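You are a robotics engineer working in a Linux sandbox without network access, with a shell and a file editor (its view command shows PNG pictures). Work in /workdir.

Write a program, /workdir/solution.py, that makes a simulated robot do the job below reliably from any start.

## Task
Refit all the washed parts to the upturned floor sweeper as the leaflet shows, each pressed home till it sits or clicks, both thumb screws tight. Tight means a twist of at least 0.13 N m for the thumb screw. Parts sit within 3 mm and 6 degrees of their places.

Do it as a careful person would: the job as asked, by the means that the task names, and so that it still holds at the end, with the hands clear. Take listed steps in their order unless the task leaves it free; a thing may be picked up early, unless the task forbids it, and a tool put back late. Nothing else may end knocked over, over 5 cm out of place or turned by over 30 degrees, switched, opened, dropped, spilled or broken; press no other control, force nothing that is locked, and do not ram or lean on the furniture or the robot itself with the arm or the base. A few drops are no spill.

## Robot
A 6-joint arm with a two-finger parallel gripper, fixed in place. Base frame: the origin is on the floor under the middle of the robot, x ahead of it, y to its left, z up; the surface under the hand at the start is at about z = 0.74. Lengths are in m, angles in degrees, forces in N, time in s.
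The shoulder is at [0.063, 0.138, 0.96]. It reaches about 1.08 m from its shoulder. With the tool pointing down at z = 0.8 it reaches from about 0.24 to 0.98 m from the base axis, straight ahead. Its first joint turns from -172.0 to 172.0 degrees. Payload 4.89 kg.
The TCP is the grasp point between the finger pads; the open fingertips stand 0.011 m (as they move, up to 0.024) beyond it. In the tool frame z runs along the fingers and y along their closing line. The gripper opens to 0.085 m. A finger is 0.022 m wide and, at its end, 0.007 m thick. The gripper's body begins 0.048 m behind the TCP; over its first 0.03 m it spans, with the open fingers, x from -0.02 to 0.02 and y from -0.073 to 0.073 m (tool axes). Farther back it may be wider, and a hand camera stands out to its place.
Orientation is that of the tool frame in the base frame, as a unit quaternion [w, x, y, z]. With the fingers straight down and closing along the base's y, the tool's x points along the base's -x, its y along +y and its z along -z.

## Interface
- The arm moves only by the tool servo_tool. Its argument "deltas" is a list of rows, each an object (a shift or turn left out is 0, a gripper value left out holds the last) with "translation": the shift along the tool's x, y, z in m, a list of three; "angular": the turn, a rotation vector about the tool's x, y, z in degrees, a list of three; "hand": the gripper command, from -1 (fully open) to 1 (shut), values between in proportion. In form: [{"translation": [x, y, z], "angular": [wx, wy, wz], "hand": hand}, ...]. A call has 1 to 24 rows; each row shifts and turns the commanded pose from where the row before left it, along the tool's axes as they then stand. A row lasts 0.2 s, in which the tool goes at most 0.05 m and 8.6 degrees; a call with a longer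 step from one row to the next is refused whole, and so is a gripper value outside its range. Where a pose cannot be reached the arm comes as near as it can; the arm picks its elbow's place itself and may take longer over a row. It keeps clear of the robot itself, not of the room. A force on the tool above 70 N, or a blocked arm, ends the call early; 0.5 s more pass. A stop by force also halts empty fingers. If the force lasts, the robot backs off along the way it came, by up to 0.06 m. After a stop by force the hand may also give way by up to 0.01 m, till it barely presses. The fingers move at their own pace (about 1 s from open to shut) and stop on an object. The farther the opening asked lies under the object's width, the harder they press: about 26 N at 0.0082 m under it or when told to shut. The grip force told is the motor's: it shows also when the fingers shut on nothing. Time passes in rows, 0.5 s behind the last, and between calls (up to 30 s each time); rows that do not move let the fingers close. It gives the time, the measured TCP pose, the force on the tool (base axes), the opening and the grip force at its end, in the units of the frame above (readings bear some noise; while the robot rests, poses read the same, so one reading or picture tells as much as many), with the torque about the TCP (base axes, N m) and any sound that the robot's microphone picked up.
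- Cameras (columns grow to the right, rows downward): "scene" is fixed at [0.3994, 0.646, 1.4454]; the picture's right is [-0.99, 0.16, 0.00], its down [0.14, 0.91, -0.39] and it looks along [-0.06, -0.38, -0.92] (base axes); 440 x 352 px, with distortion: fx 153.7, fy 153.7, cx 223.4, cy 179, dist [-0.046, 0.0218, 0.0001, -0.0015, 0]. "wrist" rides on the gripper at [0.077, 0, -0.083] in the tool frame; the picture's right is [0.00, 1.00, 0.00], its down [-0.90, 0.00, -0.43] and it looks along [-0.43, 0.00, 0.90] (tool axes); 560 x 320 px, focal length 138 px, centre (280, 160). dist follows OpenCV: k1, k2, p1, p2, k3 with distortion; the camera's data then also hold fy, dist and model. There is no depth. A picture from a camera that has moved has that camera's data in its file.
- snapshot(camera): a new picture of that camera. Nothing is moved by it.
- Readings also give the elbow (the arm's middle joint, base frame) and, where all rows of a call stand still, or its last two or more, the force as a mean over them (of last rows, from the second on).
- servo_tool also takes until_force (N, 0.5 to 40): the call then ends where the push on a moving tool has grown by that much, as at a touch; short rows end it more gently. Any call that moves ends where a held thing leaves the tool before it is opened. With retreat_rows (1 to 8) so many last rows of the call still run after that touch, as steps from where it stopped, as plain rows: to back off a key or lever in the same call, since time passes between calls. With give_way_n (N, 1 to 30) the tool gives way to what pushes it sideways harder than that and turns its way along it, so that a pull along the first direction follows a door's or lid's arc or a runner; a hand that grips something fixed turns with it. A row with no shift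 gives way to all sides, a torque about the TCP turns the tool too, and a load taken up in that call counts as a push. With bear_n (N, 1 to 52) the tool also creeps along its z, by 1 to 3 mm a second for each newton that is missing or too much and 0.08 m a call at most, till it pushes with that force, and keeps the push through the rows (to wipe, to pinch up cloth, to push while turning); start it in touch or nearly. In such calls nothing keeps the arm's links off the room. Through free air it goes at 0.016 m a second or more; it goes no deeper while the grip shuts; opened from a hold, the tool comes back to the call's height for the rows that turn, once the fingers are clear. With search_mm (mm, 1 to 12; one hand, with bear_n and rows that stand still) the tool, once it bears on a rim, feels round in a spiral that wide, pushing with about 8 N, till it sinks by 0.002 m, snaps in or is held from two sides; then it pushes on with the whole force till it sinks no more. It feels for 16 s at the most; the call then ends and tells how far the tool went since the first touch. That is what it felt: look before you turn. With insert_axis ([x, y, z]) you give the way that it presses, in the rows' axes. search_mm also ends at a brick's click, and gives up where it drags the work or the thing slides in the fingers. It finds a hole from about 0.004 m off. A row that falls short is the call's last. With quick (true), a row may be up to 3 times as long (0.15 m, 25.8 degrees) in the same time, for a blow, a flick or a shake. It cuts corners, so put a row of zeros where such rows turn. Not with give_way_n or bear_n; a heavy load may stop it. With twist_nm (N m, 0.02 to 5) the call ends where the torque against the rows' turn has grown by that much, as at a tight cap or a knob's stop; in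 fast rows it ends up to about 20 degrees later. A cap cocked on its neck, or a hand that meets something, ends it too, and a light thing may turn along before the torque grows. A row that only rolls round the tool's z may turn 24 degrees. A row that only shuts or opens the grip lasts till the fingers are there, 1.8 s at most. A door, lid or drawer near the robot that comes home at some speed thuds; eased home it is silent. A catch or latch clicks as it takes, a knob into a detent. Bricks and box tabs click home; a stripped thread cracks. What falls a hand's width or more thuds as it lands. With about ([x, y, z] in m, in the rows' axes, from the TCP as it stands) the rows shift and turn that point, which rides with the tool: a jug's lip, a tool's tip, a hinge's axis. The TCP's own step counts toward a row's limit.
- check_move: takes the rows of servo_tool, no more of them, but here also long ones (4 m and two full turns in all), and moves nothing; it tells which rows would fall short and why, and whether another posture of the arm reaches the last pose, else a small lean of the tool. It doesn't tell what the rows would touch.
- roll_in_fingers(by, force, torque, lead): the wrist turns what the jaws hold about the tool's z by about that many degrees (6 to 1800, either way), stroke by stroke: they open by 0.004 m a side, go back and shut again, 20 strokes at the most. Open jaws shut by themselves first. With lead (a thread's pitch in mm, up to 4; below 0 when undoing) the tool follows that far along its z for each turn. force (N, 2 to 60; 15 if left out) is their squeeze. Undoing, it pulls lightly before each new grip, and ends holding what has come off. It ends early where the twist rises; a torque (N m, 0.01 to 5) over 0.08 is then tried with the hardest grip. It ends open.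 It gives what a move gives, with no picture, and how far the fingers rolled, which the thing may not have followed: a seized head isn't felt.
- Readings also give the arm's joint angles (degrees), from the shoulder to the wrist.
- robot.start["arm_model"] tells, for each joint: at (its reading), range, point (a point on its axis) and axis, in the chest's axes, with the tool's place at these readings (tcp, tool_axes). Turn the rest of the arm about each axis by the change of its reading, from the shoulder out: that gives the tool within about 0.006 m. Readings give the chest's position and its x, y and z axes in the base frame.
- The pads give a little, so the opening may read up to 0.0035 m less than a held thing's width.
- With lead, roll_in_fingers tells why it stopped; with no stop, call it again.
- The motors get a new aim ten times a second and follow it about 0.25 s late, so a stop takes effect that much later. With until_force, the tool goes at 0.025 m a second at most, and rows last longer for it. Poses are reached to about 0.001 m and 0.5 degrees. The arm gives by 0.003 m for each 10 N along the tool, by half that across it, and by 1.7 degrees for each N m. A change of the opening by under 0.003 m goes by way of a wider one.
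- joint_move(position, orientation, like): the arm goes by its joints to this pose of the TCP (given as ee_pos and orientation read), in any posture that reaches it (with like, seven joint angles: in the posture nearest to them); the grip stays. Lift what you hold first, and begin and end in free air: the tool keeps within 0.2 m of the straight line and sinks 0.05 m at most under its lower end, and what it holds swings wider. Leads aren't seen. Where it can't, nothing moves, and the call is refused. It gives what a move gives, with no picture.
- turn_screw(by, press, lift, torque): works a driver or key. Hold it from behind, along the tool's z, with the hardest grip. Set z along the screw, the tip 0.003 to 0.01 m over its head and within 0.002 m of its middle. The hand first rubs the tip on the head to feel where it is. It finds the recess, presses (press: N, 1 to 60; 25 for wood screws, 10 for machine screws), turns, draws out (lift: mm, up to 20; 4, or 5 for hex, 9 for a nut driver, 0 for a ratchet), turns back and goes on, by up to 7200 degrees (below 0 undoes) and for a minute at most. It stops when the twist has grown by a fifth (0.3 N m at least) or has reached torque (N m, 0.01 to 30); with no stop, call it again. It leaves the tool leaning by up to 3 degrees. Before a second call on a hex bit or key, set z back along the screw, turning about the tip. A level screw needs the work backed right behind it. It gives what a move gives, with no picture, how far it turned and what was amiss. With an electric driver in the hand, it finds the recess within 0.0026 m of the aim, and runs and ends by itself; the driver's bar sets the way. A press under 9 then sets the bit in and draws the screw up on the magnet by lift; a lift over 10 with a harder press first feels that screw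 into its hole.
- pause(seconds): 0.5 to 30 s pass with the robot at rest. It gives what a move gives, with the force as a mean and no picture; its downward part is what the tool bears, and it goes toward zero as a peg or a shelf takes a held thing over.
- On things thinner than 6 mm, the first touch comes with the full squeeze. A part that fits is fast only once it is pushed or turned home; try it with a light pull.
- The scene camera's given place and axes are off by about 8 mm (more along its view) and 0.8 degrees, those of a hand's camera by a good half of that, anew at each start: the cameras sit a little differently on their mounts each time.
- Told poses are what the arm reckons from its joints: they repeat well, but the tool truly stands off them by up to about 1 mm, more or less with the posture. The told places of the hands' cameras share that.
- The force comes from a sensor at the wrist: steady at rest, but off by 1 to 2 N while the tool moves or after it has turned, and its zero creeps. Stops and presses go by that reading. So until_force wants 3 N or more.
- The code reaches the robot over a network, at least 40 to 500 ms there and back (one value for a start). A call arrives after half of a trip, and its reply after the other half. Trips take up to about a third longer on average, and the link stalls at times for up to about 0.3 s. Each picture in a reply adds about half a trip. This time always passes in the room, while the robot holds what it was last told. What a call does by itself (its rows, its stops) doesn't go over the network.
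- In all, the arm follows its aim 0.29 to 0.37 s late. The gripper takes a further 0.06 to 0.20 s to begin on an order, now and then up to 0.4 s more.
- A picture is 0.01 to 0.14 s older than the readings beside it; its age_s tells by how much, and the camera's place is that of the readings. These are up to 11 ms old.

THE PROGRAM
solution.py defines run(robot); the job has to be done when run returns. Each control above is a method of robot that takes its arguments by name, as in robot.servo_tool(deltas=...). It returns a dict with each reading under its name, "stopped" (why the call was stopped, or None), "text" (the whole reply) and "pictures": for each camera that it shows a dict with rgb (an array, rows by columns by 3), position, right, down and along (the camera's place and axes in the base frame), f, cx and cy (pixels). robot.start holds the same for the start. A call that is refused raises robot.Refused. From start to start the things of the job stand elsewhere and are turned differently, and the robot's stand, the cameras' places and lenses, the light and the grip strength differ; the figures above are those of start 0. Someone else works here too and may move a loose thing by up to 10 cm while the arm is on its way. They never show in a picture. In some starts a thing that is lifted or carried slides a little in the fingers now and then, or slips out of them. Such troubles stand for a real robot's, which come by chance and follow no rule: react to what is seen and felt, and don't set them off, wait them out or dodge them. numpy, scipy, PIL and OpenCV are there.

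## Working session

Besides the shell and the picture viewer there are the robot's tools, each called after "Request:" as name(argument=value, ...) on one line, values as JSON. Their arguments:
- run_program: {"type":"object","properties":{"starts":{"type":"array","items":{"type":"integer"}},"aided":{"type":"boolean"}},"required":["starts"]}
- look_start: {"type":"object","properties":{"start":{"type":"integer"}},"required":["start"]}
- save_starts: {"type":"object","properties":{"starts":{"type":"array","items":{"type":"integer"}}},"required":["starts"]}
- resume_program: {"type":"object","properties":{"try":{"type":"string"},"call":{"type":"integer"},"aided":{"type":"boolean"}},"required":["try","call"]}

Start 0 reads:
clock: 0.0
ee_pos: [0.5423, 0.1239, 1.0785]
orientation: [0.0, 0.0, 1.0, 0.0]
force: [0.0, 0.0, 0.0]
moment: [0.0, 0.0, 0.0]
grip_width: 0.0851
gripper_force: 0.0
joint angles: [-1.2, -0.9, 0.0, 100.4, 99.5, 90.0, -1.3]
elbow: [0.0528, 0.0072, 1.3849]
chest position: [-0.0, -0.0, 0.96]
chest axes: [[1.0, 0.0004, 0.0], [-0.0004, 1.0, 0.0], [0.0, 0.0, 1.0]]
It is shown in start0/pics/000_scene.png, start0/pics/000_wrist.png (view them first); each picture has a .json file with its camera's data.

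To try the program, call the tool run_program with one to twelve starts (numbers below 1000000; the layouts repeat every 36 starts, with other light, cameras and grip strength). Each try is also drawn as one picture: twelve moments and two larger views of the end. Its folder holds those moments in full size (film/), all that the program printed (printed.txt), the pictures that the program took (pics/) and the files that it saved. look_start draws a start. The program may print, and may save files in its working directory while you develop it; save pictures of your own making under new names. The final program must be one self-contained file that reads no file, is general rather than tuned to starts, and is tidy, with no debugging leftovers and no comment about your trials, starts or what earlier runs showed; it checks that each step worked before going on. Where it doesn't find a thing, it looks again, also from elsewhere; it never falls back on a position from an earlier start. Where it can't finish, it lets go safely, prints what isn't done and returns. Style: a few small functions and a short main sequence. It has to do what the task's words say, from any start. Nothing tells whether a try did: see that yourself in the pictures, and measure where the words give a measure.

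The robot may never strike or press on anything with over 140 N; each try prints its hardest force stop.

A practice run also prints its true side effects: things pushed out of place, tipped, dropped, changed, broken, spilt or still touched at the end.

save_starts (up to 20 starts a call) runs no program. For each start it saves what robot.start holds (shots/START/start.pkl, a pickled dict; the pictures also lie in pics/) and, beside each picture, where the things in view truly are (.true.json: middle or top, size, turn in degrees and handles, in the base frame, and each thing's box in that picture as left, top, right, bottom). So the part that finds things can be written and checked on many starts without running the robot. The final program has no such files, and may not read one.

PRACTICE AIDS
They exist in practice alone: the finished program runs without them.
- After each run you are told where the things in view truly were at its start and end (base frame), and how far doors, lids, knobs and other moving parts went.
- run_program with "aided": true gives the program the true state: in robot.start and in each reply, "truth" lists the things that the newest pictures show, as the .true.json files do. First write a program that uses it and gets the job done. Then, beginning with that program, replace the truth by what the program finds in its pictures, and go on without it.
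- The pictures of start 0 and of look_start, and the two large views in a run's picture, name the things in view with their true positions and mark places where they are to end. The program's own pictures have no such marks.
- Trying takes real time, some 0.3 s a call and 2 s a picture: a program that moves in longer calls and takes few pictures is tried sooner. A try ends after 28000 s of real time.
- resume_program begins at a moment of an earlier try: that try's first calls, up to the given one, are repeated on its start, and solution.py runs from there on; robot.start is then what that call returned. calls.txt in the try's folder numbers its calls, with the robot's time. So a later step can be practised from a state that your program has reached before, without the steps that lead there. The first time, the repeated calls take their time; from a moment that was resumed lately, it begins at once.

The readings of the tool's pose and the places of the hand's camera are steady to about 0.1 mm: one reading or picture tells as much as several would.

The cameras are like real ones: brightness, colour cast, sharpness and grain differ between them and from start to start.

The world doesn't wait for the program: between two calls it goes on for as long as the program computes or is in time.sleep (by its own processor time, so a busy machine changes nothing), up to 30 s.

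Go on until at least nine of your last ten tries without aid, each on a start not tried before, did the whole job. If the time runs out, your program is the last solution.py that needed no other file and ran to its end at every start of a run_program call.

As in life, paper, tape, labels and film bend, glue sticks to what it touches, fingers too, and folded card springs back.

```bash
cd /workdir && ls -laR . | head -60 && cat start0/pics/*.json; nproc; free -g; python3 -V; pip list 2>/dev/null
```

```text
.:
total 16
drwxr-xr-x  4 agent agent 4096 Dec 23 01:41 .
drwxr-xr-x 22 root  root  4096 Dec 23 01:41 ..
drwxr-xr-x  2 agent agent 4096 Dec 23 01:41 pics
drwxr-xr-x  3 agent agent 4096 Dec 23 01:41 start0

./pics:
total 8
drwxr-xr-x 2 agent agent 4096 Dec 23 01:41 .
drwxr-xr-x 4 agent agent 4096 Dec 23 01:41 ..

./start0:
total 12
drwxr-xr-x 3 agent agent 4096 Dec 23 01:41 .
drwxr-xr-x 4 agent agent 4096 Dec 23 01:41 ..
drwxr-xr-x 2 agent agent 4096 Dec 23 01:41 pics

./start0/pics:
total 572
drwxr-xr-x 2 agent agent   4096 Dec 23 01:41 .
drwxr-xr-x 3 agent agent   4096 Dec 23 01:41 ..
-rw-r--r-- 1 agent agent    275 Jan  1  1970 000_scene.json
-rw-r--r-- 1 agent agent 285158 Jan  1  1970 000_scene.png
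-rw-r--r-- 1 agent agent    196 Jan  1  1970 000_wrist.json
-rw-r--r-- 1 agent agent 280854 Jan  1  1970 000_wrist.png
{"position": [0.3994, 0.646, 1.4454], "right": [-0.9878, 0.1556, 0.0], "down": [0.1434, 0.9103, -0.3883], "along": [-0.0604, -0.3836, -0.9215], "f": 153.7, "cx": 223.4, "cy": 179.0, "fy": 153.7, "dist": [-0.046, 0.0218, 0.0001, -0.0015, 0], "model": "radial", "age_s": 0.067}{"position": [0.4655, 0.1229, 1.1621], "right": [0.0007, 1.0, 0.0002], "down": [0.9023, -0.0007, 0.4311], "along": [0.4311, -0.0002, -0.9023], "f": 138.1, "cx": 280.0, "cy": 160.0, "age_s": 0.036}2
               total        used        free      shared  buff/cache   available
Mem:               3           0           3           0           0           3
Swap:              0           0           0
Python 3.13.15
```

View /workdir/start0/pics/000_scene.png

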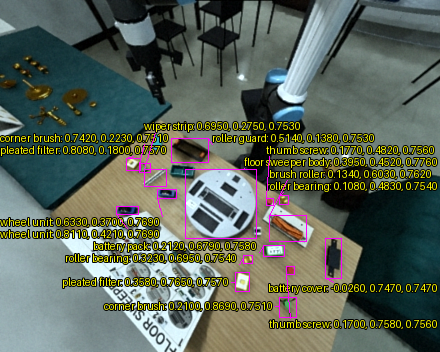

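View /workdir/start0/pics/000_wrist.png

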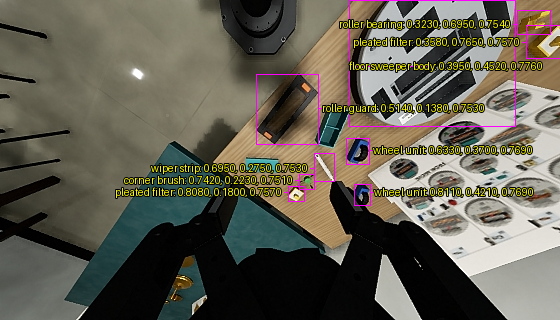

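Request:
save_starts(starts=[0,1,2,3,4,5,6,7,8,9,10,11,12,13,14,15,16,17])

```text
shots/0: start.pkl, pics/000_scene.true.json, pics/000_wrist.true.json
shots/1: start.pkl, pics/000_scene.true.json, pics/000_wrist.true.json
shots/2: start.pkl, pics/000_scene.true.json, pics/000_wrist.true.json
shots/3: start.pkl, pics/000_scene.true.json, pics/000_wrist.true.json
shots/4: start.pkl, pics/000_scene.true.json, pics/000_wrist.true.json
shots/5: start.pkl, pics/000_scene.true.json, pics/000_wrist.true.json
shots/6: start.pkl, pics/000_scene.true.json, pics/000_wrist.true.json
shots/7: start.pkl, pics/000_scene.true.json, pics/000_wrist.true.json
shots/8: start.pkl, pics/000_scene.true.json, pics/000_wrist.true.json
shots/9: start.pkl, pics/000_scene.true.json, pics/000_wrist.true.json
shots/10: start.pkl, pics/000_scene.true.json, pics/000_wrist.true.json
shots/11: start.pkl, pics/000_scene.true.json, pics/000_wrist.true.json
shots/12: start.pkl, pics/000_scene.true.json, pics/000_wrist.true.json
shots/13: start.pkl, pics/000_scene.true.json, pics/000_wrist.true.json
shots/14: start.pkl, pics/000_scene.true.json, pics/000_wrist.true.json
shots/15: start.pkl, pics/000_scene.true.json, pics/000_wrist.true.json
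shots/16: start.pkl, pics/000_scene.true.json, pics/000_wrist.true.json
shots/17: start.pkl, pics/000_scene.true.json, pics/000_wrist.true.json
```

Request:
look_start(start=1)

```text
clock: 0.0
ee_pos: [0.2485, 0.393, 1.0711]
orientation: [0.0, 0.0, 1.0, 0.0]
force: [0.0, 0.0, 0.0]
moment: [0.0, 0.0, 0.0]
grip_width: 0.0851
gripper_force: 0.1
joint angles: [46.5, -9.7, 0.0, 109.3, 99.6, 90.0, 46.5]
elbow: [0.006, -0.0469, 1.379]
chest position: [0.0, -0.0001, 0.96]
chest axes: [[1.0, 0.0, 0.0], [0.0, 1.0, 0.0], [0.0, 0.0, 1.0]]
pictures: runs/002_start1/pics/000_scene.png, runs/002_start1/pics/000_wrist.png
```

View /workdir/runs/002_start1/pics/000_scene.png

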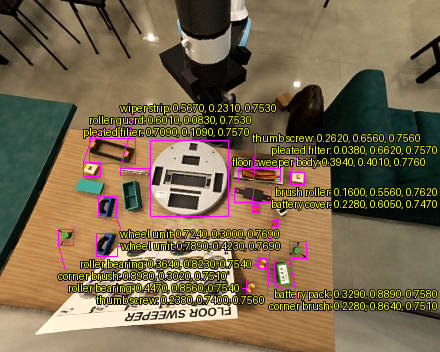

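View /workdir/runs/002_start1/pics/000_wrist.png

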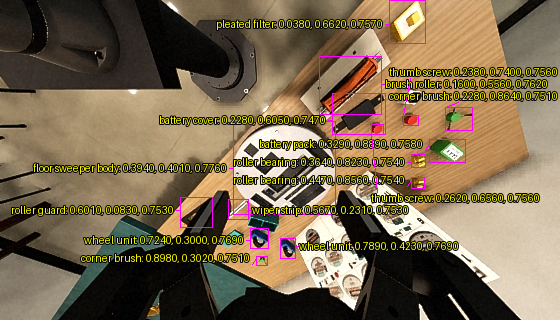

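```bash
cd /workdir && mkdir -p tmp && python3 -c "
import cv2,numpy as np,json,glob
for s in [0,1]:
    a=cv2.imread(f'shots/{s}/pics/000_scene.png');b=cv2.imread(f'shots/{s}/pics/000_wrist.png')
    cv2.imwrite(f'tmp/s{s}.png',cv2.resize(a,None,fx=3,fy=3,interpolation=cv2.INTER_CUBIC))
    cv2.imwrite(f'tmp/w{s}.png',cv2.resize(b,None,fx=3,fy=3,interpolation=cv2.INTER_CUBIC))
import collections
for s in range(18):
  for c in ['scene','wrist']:
    t=json.load(open(f'shots/{s}/pics/000_{c}.true.json'))['things']
    print(s,c,len(t),sorted(set(x['name'] for x in t)-{'floor sweeper body','roller bearing','brush roller','battery pack','battery cover','pleated filter','wheel unit','corner brush','thumb screw','roller guard','wiper strip'}), set(k for x in t for k in x))
"; cat shots/0/pics/000_wrist.true.json; python3 -c "
import pkgutil;print([m.name for m in pkgutil.iter_modules() if m.ispkg])"
```

```text
0 scene 16 [] {'tilt', 'size', 'centre', 'foot_top_z', 'box', 'yaw', 'name'}
0 wrist 16 [] {'tilt', 'size', 'centre', 'foot_top_z', 'box', 'yaw', 'name'}
1 scene 16 [] {'tilt', 'size', 'centre', 'foot_top_z', 'box', 'yaw', 'name'}
1 wrist 16 [] {'tilt', 'size', 'centre', 'foot_top_z', 'box', 'yaw', 'name'}
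2 scene 16 [] {'tilt', 'size', 'centre', 'foot_top_z', 'box', 'yaw', 'name'}
2 wrist 16 [] {'tilt', 'size', 'centre', 'foot_top_z', 'box', 'yaw', 'name'}
3 scene 16 [] {'tilt', 'size', 'centre', 'foot_top_z', 'box', 'yaw', 'name'}
3 wrist 16 [] {'tilt', 'size', 'centre', 'foot_top_z', 'box', 'yaw', 'name'}
4 scene 16 [] {'tilt', 'size', 'centre', 'foot_top_z', 'box', 'yaw', 'name'}
4 wrist 16 [] {'tilt', 'size', 'centre', 'foot_top_z', 'box', 'yaw', 'name'}
5 scene 16 [] {'tilt', 'size', 'centre', 'foot_top_z', 'box', 'yaw', 'name'}
5 wrist 16 [] {'tilt', 'size', 'centre', 'foot_top_z', 'box', 'yaw', 'name'}
6 scene 16 ['dust cup', 'dust cup lid', 'front caster'] {'tilt', 'size', 'centre', 'foot_top_z', 'box', 'yaw', 'name'}
6 wrist 16 ['dust cup', 'dust cup lid', 'front caster'] {'tilt', 'size', 'centre', 'foot_top_z', 'box', 'yaw', 'name'}
7 scene 16 [] {'tilt', 'size', 'centre', 'foot_top_z', 'box', 'yaw', 'name'}
7 wrist 16 [] {'tilt', 'size', 'centre', 'foot_top_z', 'box', 'yaw', 'name'}
8 scene 16 [] {'tilt', 'size', 'centre', 'foot_top_z', 'box', 'yaw', 'name'}
8 wrist 16 [] {'tilt', 'size', 'centre', 'foot_top_z', 'box', 'yaw', 'name'}
9 scene 16 [] {'tilt', 'size', 'centre', 'foot_top_z', 'box', 'yaw', 'name'}
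9 wrist 16 [] {'tilt', 'size', 'centre', 'foot_top_z', 'box', 'yaw', 'name'}
10 scene 16 [] {'tilt', 'size', 'centre', 'foot_top_z', 'box', 'yaw', 'name'}
10 wrist 16 [] {'tilt', 'size', 'centre', 'foot_top_z', 'box', 'yaw', 'name'}
11 scene 16 [] {'tilt', 'size', 'centre', 'foot_top_z', 'box', 'yaw', 'name'}
11 wrist 16 [] {'tilt', 'size', 'centre', 'foot_top_z', 'box', 'yaw', 'name'}
12 scene 16 [] {'tilt', 'size', 'centre', 'foot_top_z', 'box', 'yaw', 'name'}
12 wrist 16 [] {'tilt', 'size', 'centre', 'foot_top_z', 'box', 'yaw', 'name'}
13 scene 16 [] {'tilt', 'size', 'centre', 'foot_top_z', 'box', 'yaw', 'name'}
13 wrist 16 [] {'tilt', 'size', 'centre', 'foot_top_z', 'box', 'yaw', 'name'}
14 scene 16 [] {'tilt', 'size', 'centre', 'foot_top_z', 'box', 'yaw', 'name'}
14 wrist 16 [] {'tilt', 'size', 'centre', 'foot_top_z', 'box', 'yaw', 'name'}
15 scene 16 [] {'tilt', 'size', 'centre', 'foot_top_z', 'box', 'yaw', 'name'}
15 wrist 16 [] {'tilt', 'size', 'centre', 'foot_top_z', 'box', 'yaw', 'name'}
16 scene 16 [] {'tilt', 'size', 'centre', 'foot_top_z', 'box', 'yaw', 'name'}
16 wrist 16 [] {'tilt', 'size', 'centre', 'foot_top_z', 'box', 'yaw', 'name'}
17 scene 16 [] {'tilt', 'size', 'centre', 'foot_top_z', 'box', 'yaw', 'name'}
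17 wrist 16 [] {'tilt', 'size', 'centre', 'foot_top_z', 'box', 'yaw', 'name'}
{"time_s": 0.0, "things": [{"name": "floor sweeper body", "centre": [0.395, 0.452, 0.776], "size": [0.3, 0.3, 0.072], "yaw": -45.0, "tilt": 0, "foot_top_z": [0.74, 0.812], "box": [349, 0, 515, 126]}, {"name": "roller bearing", "centre": [0.108, 0.483, 0.754], "size": [0.016, 0.028, 0.028], "yaw": 17.0, "tilt": 0, "foot_top_z": [0.74, 0.768]}, {"name": "roller bearing", "centre": [0.323, 0.695, 0.754], "size": [0.016, 0.028, 0.028], "yaw": -75.0, "tilt": 0, "foot_top_z": [0.74, 0.768], "box": [517, 10, 550, 34]}, {"name": "brush roller", "centre": [0.134, 0.603, 0.762], "size": [0.172, 0.034, 0.034], "yaw": -44.0, "tilt": 0, "foot_top_z": [0.745, 0.779]}, {"name": "battery pack", "centre": [0.212, 0.679, 0.758], "size": [0.068, 0.037, 0.037], "yaw": -6.0, "tilt": 0, "foot_top_z": [0.74, 0.777]}, {"name": "battery cover", "centre": [-0.026, 0.747, 0.747], "size": [0.148, 0.045, 0.015], "yaw": 59.0, "tilt": 0, "foot_top_z": [0.74, 0.755]}, {"name": "pleated filter", "centre": [0.808, 0.18, 0.757], "size": [0.049, 0.042, 0.035], "yaw": 146.0, "tilt": 0, "foot_top_z": [0.74, 0.775], "box": [288, 186, 304, 201]}, {"name": "pleated filter", "centre": [0.358, 0.765, 0.757], "size": [0.049, 0.042, 0.035], "yaw": -115.0, "tilt": 0, "foot_top_z": [0.74, 0.775], "box": [526, 25, 560, 58]}, {"name": "wheel unit", "centre": [0.633, 0.37, 0.769], "size": [0.031, 0.075, 0.059], "yaw": 76.0, "tilt": 0, "foot_top_z": [0.74, 0.799], "box": [346, 138, 369, 164]}, {"name": "corner brush", "centre": [0.21, 0.869, 0.751], "size": [0.06, 0.052, 0.021], "yaw": 175.0, "tilt": 0, "foot_top_z": [0.74, 0.761]}, {"name": "thumb screw", "centre": [0.177, 0.482, 0.756], "size": [0.024, 0.024, 0.032], "yaw": -47.0, "tilt": 0,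 "foot_top_z": [0.74, 0.772]}, {"name": "wheel unit", "centre": [0.811, 0.421, 0.769], "size": [0.031, 0.075, 0.059], "yaw": -101.0, "tilt": 0, "foot_top_z": [0.74, 0.799], "box": [354, 184, 370, 205]}, {"name": "corner brush", "centre": [0.742, 0.223, 0.751], "size": [0.06, 0.052, 0.021], "yaw": -117.0, "tilt": 0, "foot_top_z": [0.74, 0.761], "box": [299, 174, 314, 189]}, {"name": "thumb screw", "centre": [0.17, 0.758, 0.756], "size": [0.024, 0.024, 0.032], "yaw": -179.0, "tilt": 0, "foot_top_z": [0.74, 0.772]}, {"name": "roller guard", "centre": [0.514, 0.138, 0.753], "size": [0.192, 0.072, 0.026], "yaw": -40.0, "tilt": 0, "foot_top_z": [0.74, 0.766], "box": [256, 74, 318, 144]}, {"name": "wiper strip", "centre": [0.695, 0.275, 0.753], "size": [0.118, 0.012, 0.026], "yaw": -145.0, "tilt": 0, "foot_top_z": [0.74, 0.766], "box": [314, 153, 334, 181]}]}['cv2', '__phello__', '_pyrepl', 'asyncio', 'collections', 'concurrent', 'ctypes', 'curses', 'dbm', 'email', 'encodings', 'ensurepip', 'html', 'http', 'idlelib', 'importlib', 'json', 'logging', 'multiprocessing', 'pathlib', 'pydoc_data', 're', 'sqlite3', 'sysconfig', 'test', 'tkinter', 'tomllib', 'turtledemo', 'unittest', 'urllib', 'venv', 'wsgiref', 'xml', 'xmlrpc', 'zipfile', 'zoneinfo', 'OpenGL', 'PIL', 'absl', 'etils', 'fsspec', 'glfw', 'importlib_resources', 'mujoco', 'numpy', 'scipy', 'zipp']
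```

View /workdir/tmp/s1.png

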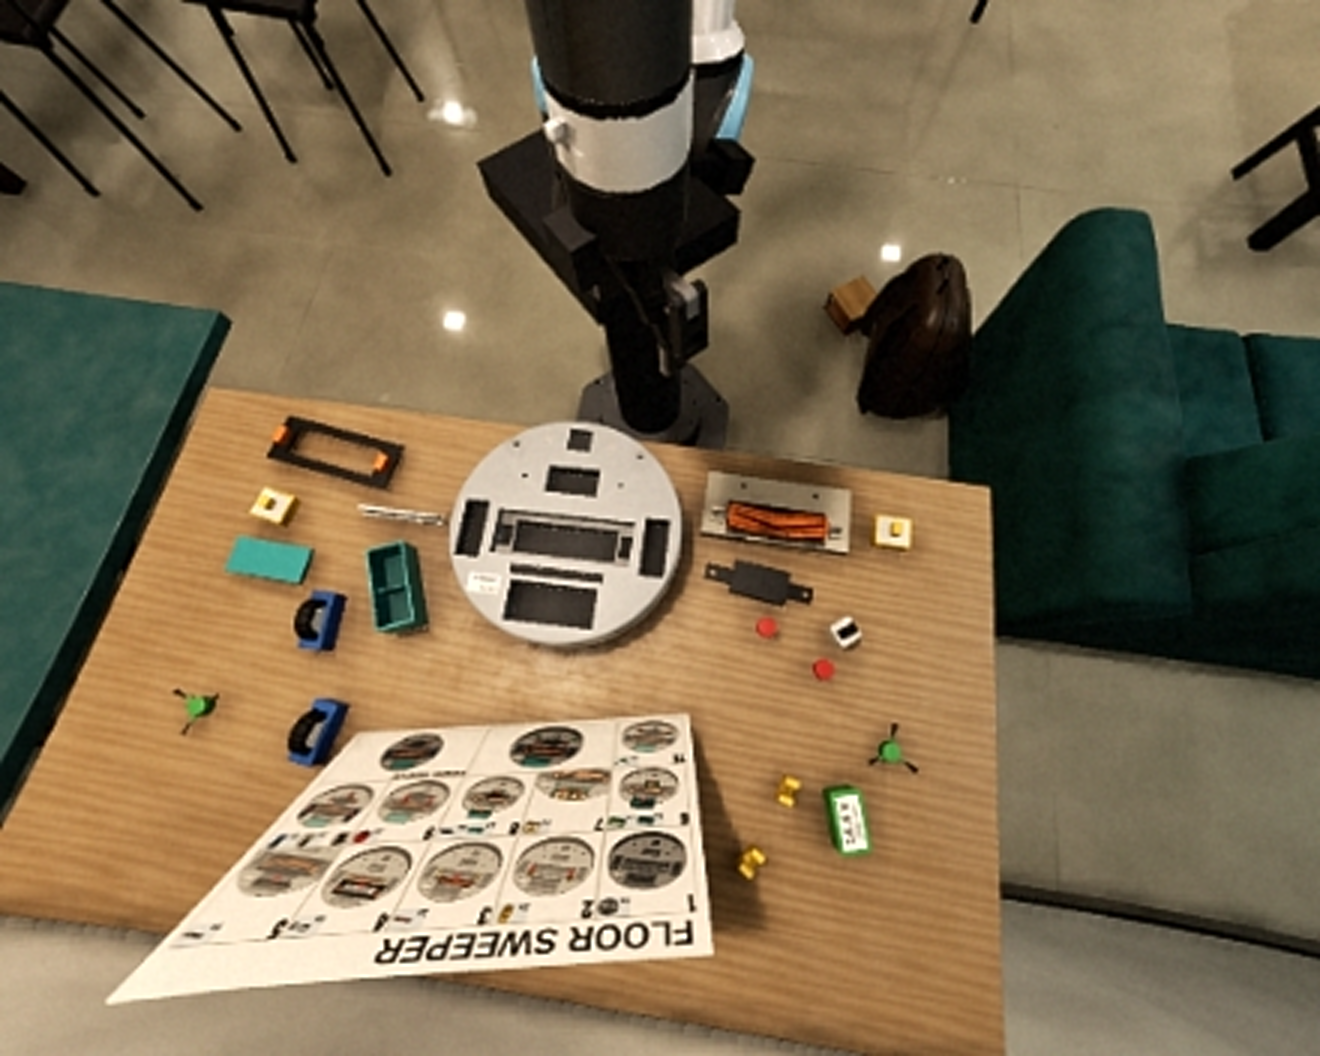

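View /workdir/tmp/w1.png

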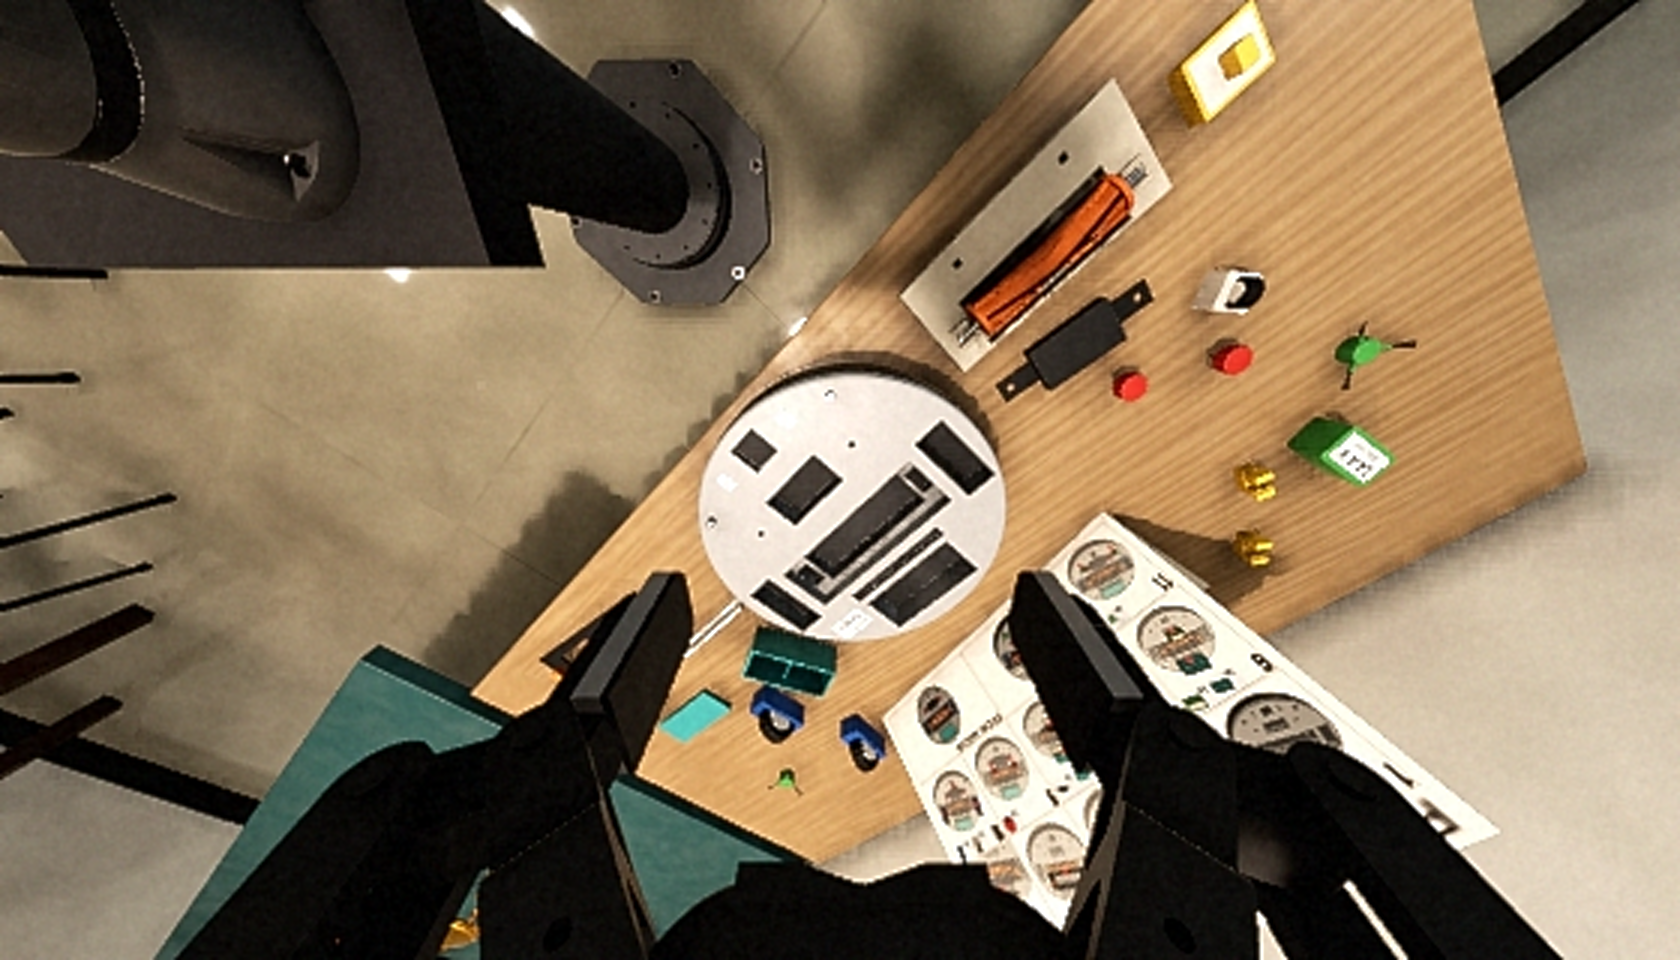

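Request:
save_starts(starts=[18,19,20,21,22,23,24,25,26,27,28,29,30,31,32,33,34,35])

```text
shots/18: start.pkl, pics/000_scene.true.json, pics/000_wrist.true.json
shots/19: start.pkl, pics/000_scene.true.json, pics/000_wrist.true.json
shots/20: start.pkl, pics/000_scene.true.json, pics/000_wrist.true.json
shots/21: start.pkl, pics/000_scene.true.json, pics/000_wrist.true.json
shots/22: start.pkl, pics/000_scene.true.json, pics/000_wrist.true.json
shots/23: start.pkl, pics/000_scene.true.json, pics/000_wrist.true.json
shots/24: start.pkl, pics/000_scene.true.json, pics/000_wrist.true.json
shots/25: start.pkl, pics/000_scene.true.json, pics/000_wrist.true.json
shots/26: start.pkl, pics/000_scene.true.json, pics/000_wrist.true.json
shots/27: start.pkl, pics/000_scene.true.json, pics/000_wrist.true.json
shots/28: start.pkl, pics/000_scene.true.json, pics/000_wrist.true.json
shots/29: start.pkl, pics/000_scene.true.json, pics/000_wrist.true.json
shots/30: start.pkl, pics/000_scene.true.json, pics/000_wrist.true.json
shots/31: start.pkl, pics/000_scene.true.json, pics/000_wrist.true.json
shots/32: start.pkl, pics/000_scene.true.json, pics/000_wrist.true.json
shots/33: start.pkl, pics/000_scene.true.json, pics/000_wrist.true.json
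shots/34: start.pkl, pics/000_scene.true.json, pics/000_wrist.true.json
shots/35: start.pkl, pics/000_scene.true.json, pics/000_wrist.true.json
```

```bash
cd /workdir && python3 -c "
import cv2,numpy as np,json,glob,pickle
for k in range(3):
    ims=[cv2.imread(f'shots/{s}/pics/000_scene.png') for s in range(k*12,k*12+12)]
    cv2.imwrite(f'tmp/m{k}.png',np.vstack([np.hstack(ims[i*4:i*4+4]) for i in range(3)]))
for x in json.load(open('shots/6/pics/000_scene.true.json'))['things']: print(x)
for s in range(36):
    st=pickle.load(open(f'shots/{s}/start.pkl','rb'))
    t=json.load(open(f'shots/{s}/pics/000_scene.true.json'))['things']
    b=t[0]
    p=st['pictures']
    print(s,b['centre'],b['yaw'],b['size'],st['ee_pos'],st['chest position'],p['scene']['position'],p['scene']['f'],p['wrist']['f'], sorted(set(x['name'] for x in t)-{'floor sweeper body','roller bearing','brush roller','battery pack','battery cover','pleated filter','wheel unit','corner brush','thumb screw','roller guard','wiper strip'}))
"
```

```text
{'name': 'floor sweeper body', 'centre': [0.507, 0.428, 0.776], 'size': [0.3, 0.3, 0.072], 'yaw': -46.0, 'tilt': 0, 'foot_top_z': [0.74, 0.812], 'box': [197, 227, 244, 261]}
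{'name': 'roller bearing', 'centre': [0.229, 0.744, 0.754], 'size': [0.016, 0.028, 0.028], 'yaw': 73.0, 'tilt': 0, 'foot_top_z': [0.74, 0.768]}
{'name': 'brush roller', 'centre': [0.235, 0.56, 0.762], 'size': [0.172, 0.034, 0.034], 'yaw': -45.0, 'tilt': 0, 'foot_top_z': [0.745, 0.779], 'box': [163, 239, 186, 248]}
{'name': 'battery pack', 'centre': [0.427, 0.673, 0.758], 'size': [0.068, 0.037, 0.037], 'yaw': 117.0, 'tilt': 0, 'foot_top_z': [0.74, 0.777], 'box': [192, 225, 202, 233]}
{'name': 'battery cover', 'centre': [0.329, 0.642, 0.747], 'size': [0.148, 0.045, 0.015], 'yaw': -43.0, 'tilt': 0, 'foot_top_z': [0.74, 0.755], 'box': [175, 232, 195, 239]}
{'name': 'pleated filter', 'centre': [0.754, 0.238, 0.757], 'size': [0.049, 0.042, 0.035], 'yaw': -145.0, 'tilt': 0, 'foot_top_z': [0.74, 0.775], 'box': [266, 246, 274, 255]}
{'name': 'pleated filter', 'centre': [0.2, 0.817, 0.757], 'size': [0.049, 0.042, 0.035], 'yaw': -83.0, 'tilt': 0, 'foot_top_z': [0.74, 0.775], 'box': [158, 225, 166, 231]}
{'name': 'wheel unit', 'centre': [0.917, 0.246, 0.769], 'size': [0.031, 0.075, 0.059], 'yaw': 171.0, 'tilt': 0, 'foot_top_z': [0.74, 0.799], 'box': [283, 236, 294, 246]}
{'name': 'corner brush', 'centre': [0.338, 0.838, 0.751], 'size': [0.06, 0.052, 0.021], 'yaw': 3.0, 'tilt': 0, 'foot_top_z': [0.74, 0.761]}
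{'name': 'wheel unit', 'centre': [0.718, 0.34, 0.769], 'size': [0.031, 0.075, 0.059], 'yaw': 137.0, 'tilt': 0, 'foot_top_z': [0.74, 0.799], 'box': [252, 237, 258, 248]}
{'name': 'corner brush', 'centre': [0.807, 0.31, 0.751], 'size': [0.06, 0.052, 0.021], 'yaw': -149.0, 'tilt': 0, 'foot_top_z': [0.74, 0.761]}
{'name': 'roller guard', 'centre': [0.61, 0.135, 0.753], 'size': [0.192, 0.072, 0.026], 'yaw': -40.0, 'tilt': 0, 'foot_top_z': [0.74, 0.766], 'box': [243, 261, 280, 278]}
{'name': 'wiper strip', 'centre': [0.66, 0.24, 0.753], 'size': [0.118, 0.012, 0.026], 'yaw': -60.0, 'tilt': 0, 'foot_top_z': [0.74, 0.766], 'box': [248, 250, 267, 260]}
{'name': 'front caster', 'centre': [0.363, 0.718, 0.761], 'size': [0.03, 0.03, 0.042], 'yaw': -147.0, 'tilt': 0, 'foot_top_z': [0.74, 0.782], 'box': [184, 225, 189, 232]}
{'name': 'dust cup', 'centre': [0.856, 0.159, 0.762], 'size': [0.11, 0.05, 0.044], 'yaw': 158.0, 'tilt': 0, 'foot_top_z': [0.74, 0.784], 'box': [281, 245, 303, 258]}
{'name': 'dust cup lid', 'centre': [0.772, 0.022, 0.746], 'size': [0.11, 0.05, 0.013], 'yaw': -19.0, 'tilt': 0, 'foot_top_z': [0.74, 0.753], 'box': [288, 268, 312, 278]}
0 [0.395, 0.452, 0.776] -45.0 [0.3, 0.3, 0.072] [0.5423, 0.1239, 1.0785] [-0.0, -0.0, 0.96] [0.3994 0.646  1.4454] 153.7 138.1 []
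1 [0.394, 0.401, 0.776] -43.0 [0.3, 0.3, 0.072] [0.2485, 0.393, 1.0711] [0.0, -0.0001, 0.96] [0.3983 0.6477 1.445 ] 173.3 138.1 []
2 [0.395, 0.452, 0.776] -45.0 [0.3, 0.3, 0.072] [0.2778, 0.5482, 1.0653] [0.0001, 0.0001, 0.9599] [ 0.2194 -0.4929  1.4474] 185.3 138.1 []
3 [0.434, 0.494, 0.776] -44.0 [0.3, 0.3, 0.072] [0.3289, 0.4713, 1.0978] [-0.0001, -0.0001, 0.9599] [0.4017 0.6495 1.4448] 174.1 138.1 []
4 [0.446, 0.343, 0.776] -43.0 [0.3, 0.3, 0.072] [0.5251, 0.1969, 1.0908] [0.0, 0.0, 0.96] [0.2245 0.6483 1.4458] 153.7 138.1 []
5 [0.44, 0.401, 0.776] -45.0 [0.3, 0.3, 0.072] [0.2897, 0.344, 1.0731] [-0.0001, 0.0, 0.9602] [ 0.4031 -0.4923  1.4487] 236.3 138.1 []
6 [0.507, 0.428, 0.776] -46.0 [0.3, 0.3, 0.072] [0.4582, 0.3828, 1.0558] [0.0001, -0.0001, 0.96] [ 0.0545 -0.4909  1.4525] 181.3 138.1 ['dust cup', 'dust cup lid', 'front caster']
7 [0.504, 0.484, 0.776] -39.0 [0.3, 0.3, 0.072] [0.5114, 0.0239, 0.9984] [0.0, 0.0, 0.9599] [0.3992 0.6465 1.4452] 156.1 138.1 []
8 [0.486, 0.522, 0.776] -44.0 [0.3, 0.3, 0.072] [0.3029, 0.506, 1.0179] [0.0002, 0.0, 0.96] [ 0.0554 -0.4952  1.4475] 190.6 138.1 []
9 [0.438, 0.411, 0.776] -44.0 [0.3, 0.3, 0.072] [0.4231, 0.4881, 1.0974] [-0.0001, 0.0, 0.9601] [0.054  0.6471 1.2858] 153.7 138.1 []
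10 [0.551, 0.395, 0.776] -46.0 [0.3, 0.3, 0.072] [0.5598, -0.0284, 1.0524] [-0.0, 0.0001, 0.96] [0.056  0.4984 1.4466] 225.6 138.1 []
11 [0.466, 0.381, 0.776] -45.0 [0.3, 0.3, 0.072] [0.3304, 0.3468, 1.0574] [0.0, 0.0, 0.9601] [0.222  0.65   1.2848] 153.7 138.1 []
12 [0.467, 0.451, 0.776] -47.0 [0.3, 0.3, 0.072] [0.439, 0.4489, 1.0584] [-0.0, 0.0, 0.9602] [ 0.223  -0.4921  1.4489] 206.4 138.1 []
13 [0.324, 0.393, 0.776] 46.0 [0.3, 0.3, 0.072] [0.054, 0.5789, 1.0035] [-0.0, 0.0001, 0.9601] [0.3981 0.4989 1.4453] 167.1 138.1 []
14 [0.466, 0.381, 0.776] -45.0 [0.3, 0.3, 0.072] [0.3862, 0.4138, 1.0682] [-0.0001, -0.0001, 0.96] [ 0.2225 -0.4906  1.2908] 187.1 138.1 []
15 [0.472, 0.347, 0.776] 130.0 [0.3, 0.3, 0.072] [0.4859, 0.2943, 1.0237] [-0.0002, 0.0001, 0.96] [0.0538 0.499  1.2859] 153.7 138.1 []
16 [0.555, 0.003, 0.776] -87.0 [0.3, 0.3, 0.072] [0.56, 0.0217, 1.0602] [-0.0, -0.0, 0.9598] [ 0.4023 -0.4951  1.4461] 186.2 138.1 []
17 [0.42, 0.411, 0.776] -47.0 [0.3, 0.3, 0.072] [0.5843, 0.189, 1.098] [0.0001, 0.0, 0.9599] [0.0551 0.5012 1.446 ] 194.9 138.1 []
18 [0.424, 0.455, 0.776] 45.0 [0.3, 0.3, 0.072] [0.0158, 0.5159, 1.0273] [0.0002, 0.0001, 0.9601] [0.2194 0.499  1.4452] 175.7 138.1 []
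19 [0.359, 0.485, 0.776] -47.0 [0.3, 0.3, 0.072] [0.3789, 0.4597, 1.1014] [-0.0001, 0.0, 0.9598] [0.0535 0.5018 1.2854] 153.7 138.1 []
20 [0.368, 0.475, 0.776] -41.0 [0.3, 0.3, 0.072] [0.3144, 0.5245, 1.0315] [0.0001, -0.0001, 0.9599] [0.3993 0.6476 1.4449] 198.6 138.1 []
21 [0.558, 0.414, 0.776] -52.0 [0.3, 0.3, 0.072] [0.3483, 0.4118, 0.9992] [0.0, 0.0001, 0.96] [0.4026 0.6484 1.4451] 174.8 138.1 []
22 [0.397, 0.457, 0.776] -46.0 [0.3, 0.3, 0.072] [0.0401, 0.4642, 1.0672] [-0.0001, 0.0002, 0.96] [0.3993 0.6484 1.4448] 153.7 138.1 []
23 [0.475, 0.526, 0.776] -44.0 [0.3, 0.3, 0.072] [-0.0243, 0.5946, 1.0773] [-0.0, 0.0001, 0.96] [ 0.2193 -0.6421  1.4482] 185.2 138.1 ['dust cup', 'front caster']
24 [0.532, 0.472, 0.776] -43.0 [0.3, 0.3, 0.072] [0.124, 0.6097, 1.0821] [-0.0001, -0.0001, 0.9602] [0.3965 0.6477 1.445 ] 153.7 138.1 []
25 [0.537, 0.381, 0.776] -45.0 [0.3, 0.3, 0.072] [0.613, 0.1669, 1.0827] [-0.0001, 0.0001, 0.96] [ 0.2195 -0.4911  1.4496] 191.7 138.1 ['dust cup', 'dust cup lid', 'front caster']
26 [0.473, 0.455, 0.776] -48.0 [0.3, 0.3, 0.072] [0.3579, 0.2929, 1.0681] [0.0002, 0.0, 0.9598] [0.224  0.6486 1.4455] 161.9 138.1 []
27 [0.431, 0.414, 0.776] -46.0 [0.3, 0.3, 0.072] [0.4755, 0.2559, 1.0327] [-0.0, 0.0002, 0.9602] [0.3997 0.4977 1.4407] 177.0 138.1 []
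28 [0.548, 0.412, 0.776] -43.0 [0.3, 0.3, 0.072] [0.2057, 0.3848, 1.0902] [-0.0001, 0.0, 0.96] [0.3996 0.6489 1.4447] 153.7 138.1 []
29 [0.369, 0.482, 0.776] -46.0 [0.3, 0.3, 0.072] [0.5138, 0.3782, 1.1034] [-0.0, 0.0001, 0.9598] [0.2227 0.5007 1.445 ] 205.7 138.1 []
30 [0.505, 0.419, 0.776] -48.0 [0.3, 0.3, 0.072] [0.4084, 0.4672, 1.0496] [0.0001, -0.0001, 0.9598] [ 0.2218 -0.4919  1.4475] 223.9 138.1 []
31 [0.607, 0.151, 0.776] -89.0 [0.3, 0.3, 0.072] [0.4097, 0.3744, 1.0938] [-0.0, -0.0001, 0.9599] [0.0571 0.6446 1.2897] 228.9 138.1 []
32 [0.45, 0.453, 0.776] -48.0 [0.3, 0.3, 0.072] [0.0579, 0.4891, 1.1083] [-0.0002, -0.0, 0.96] [0.2208 0.6454 1.4457] 156.2 138.1 []
33 [0.375, 0.437, 0.776] -42.0 [0.3, 0.3, 0.072] [0.1664, 0.4239, 1.0029] [0.0, 0.0, 0.96] [0.2199 0.6453 1.4457] 153.7 138.1 []
34 [0.352, 0.402, 0.776] -41.0 [0.3, 0.3, 0.072] [0.2808, 0.4678, 1.0665] [0.0001, -0.0, 0.96] [ 0.2243 -0.4942  1.4475] 178.7 138.1 []
35 [0.509, 0.351, 0.776] -44.0 [0.3, 0.3, 0.072] [0.3332, 0.3266, 1.0724] [0.0001, 0.0001, 0.9602] [0.3989 0.647  1.4451] 191.7 138.1 []
```

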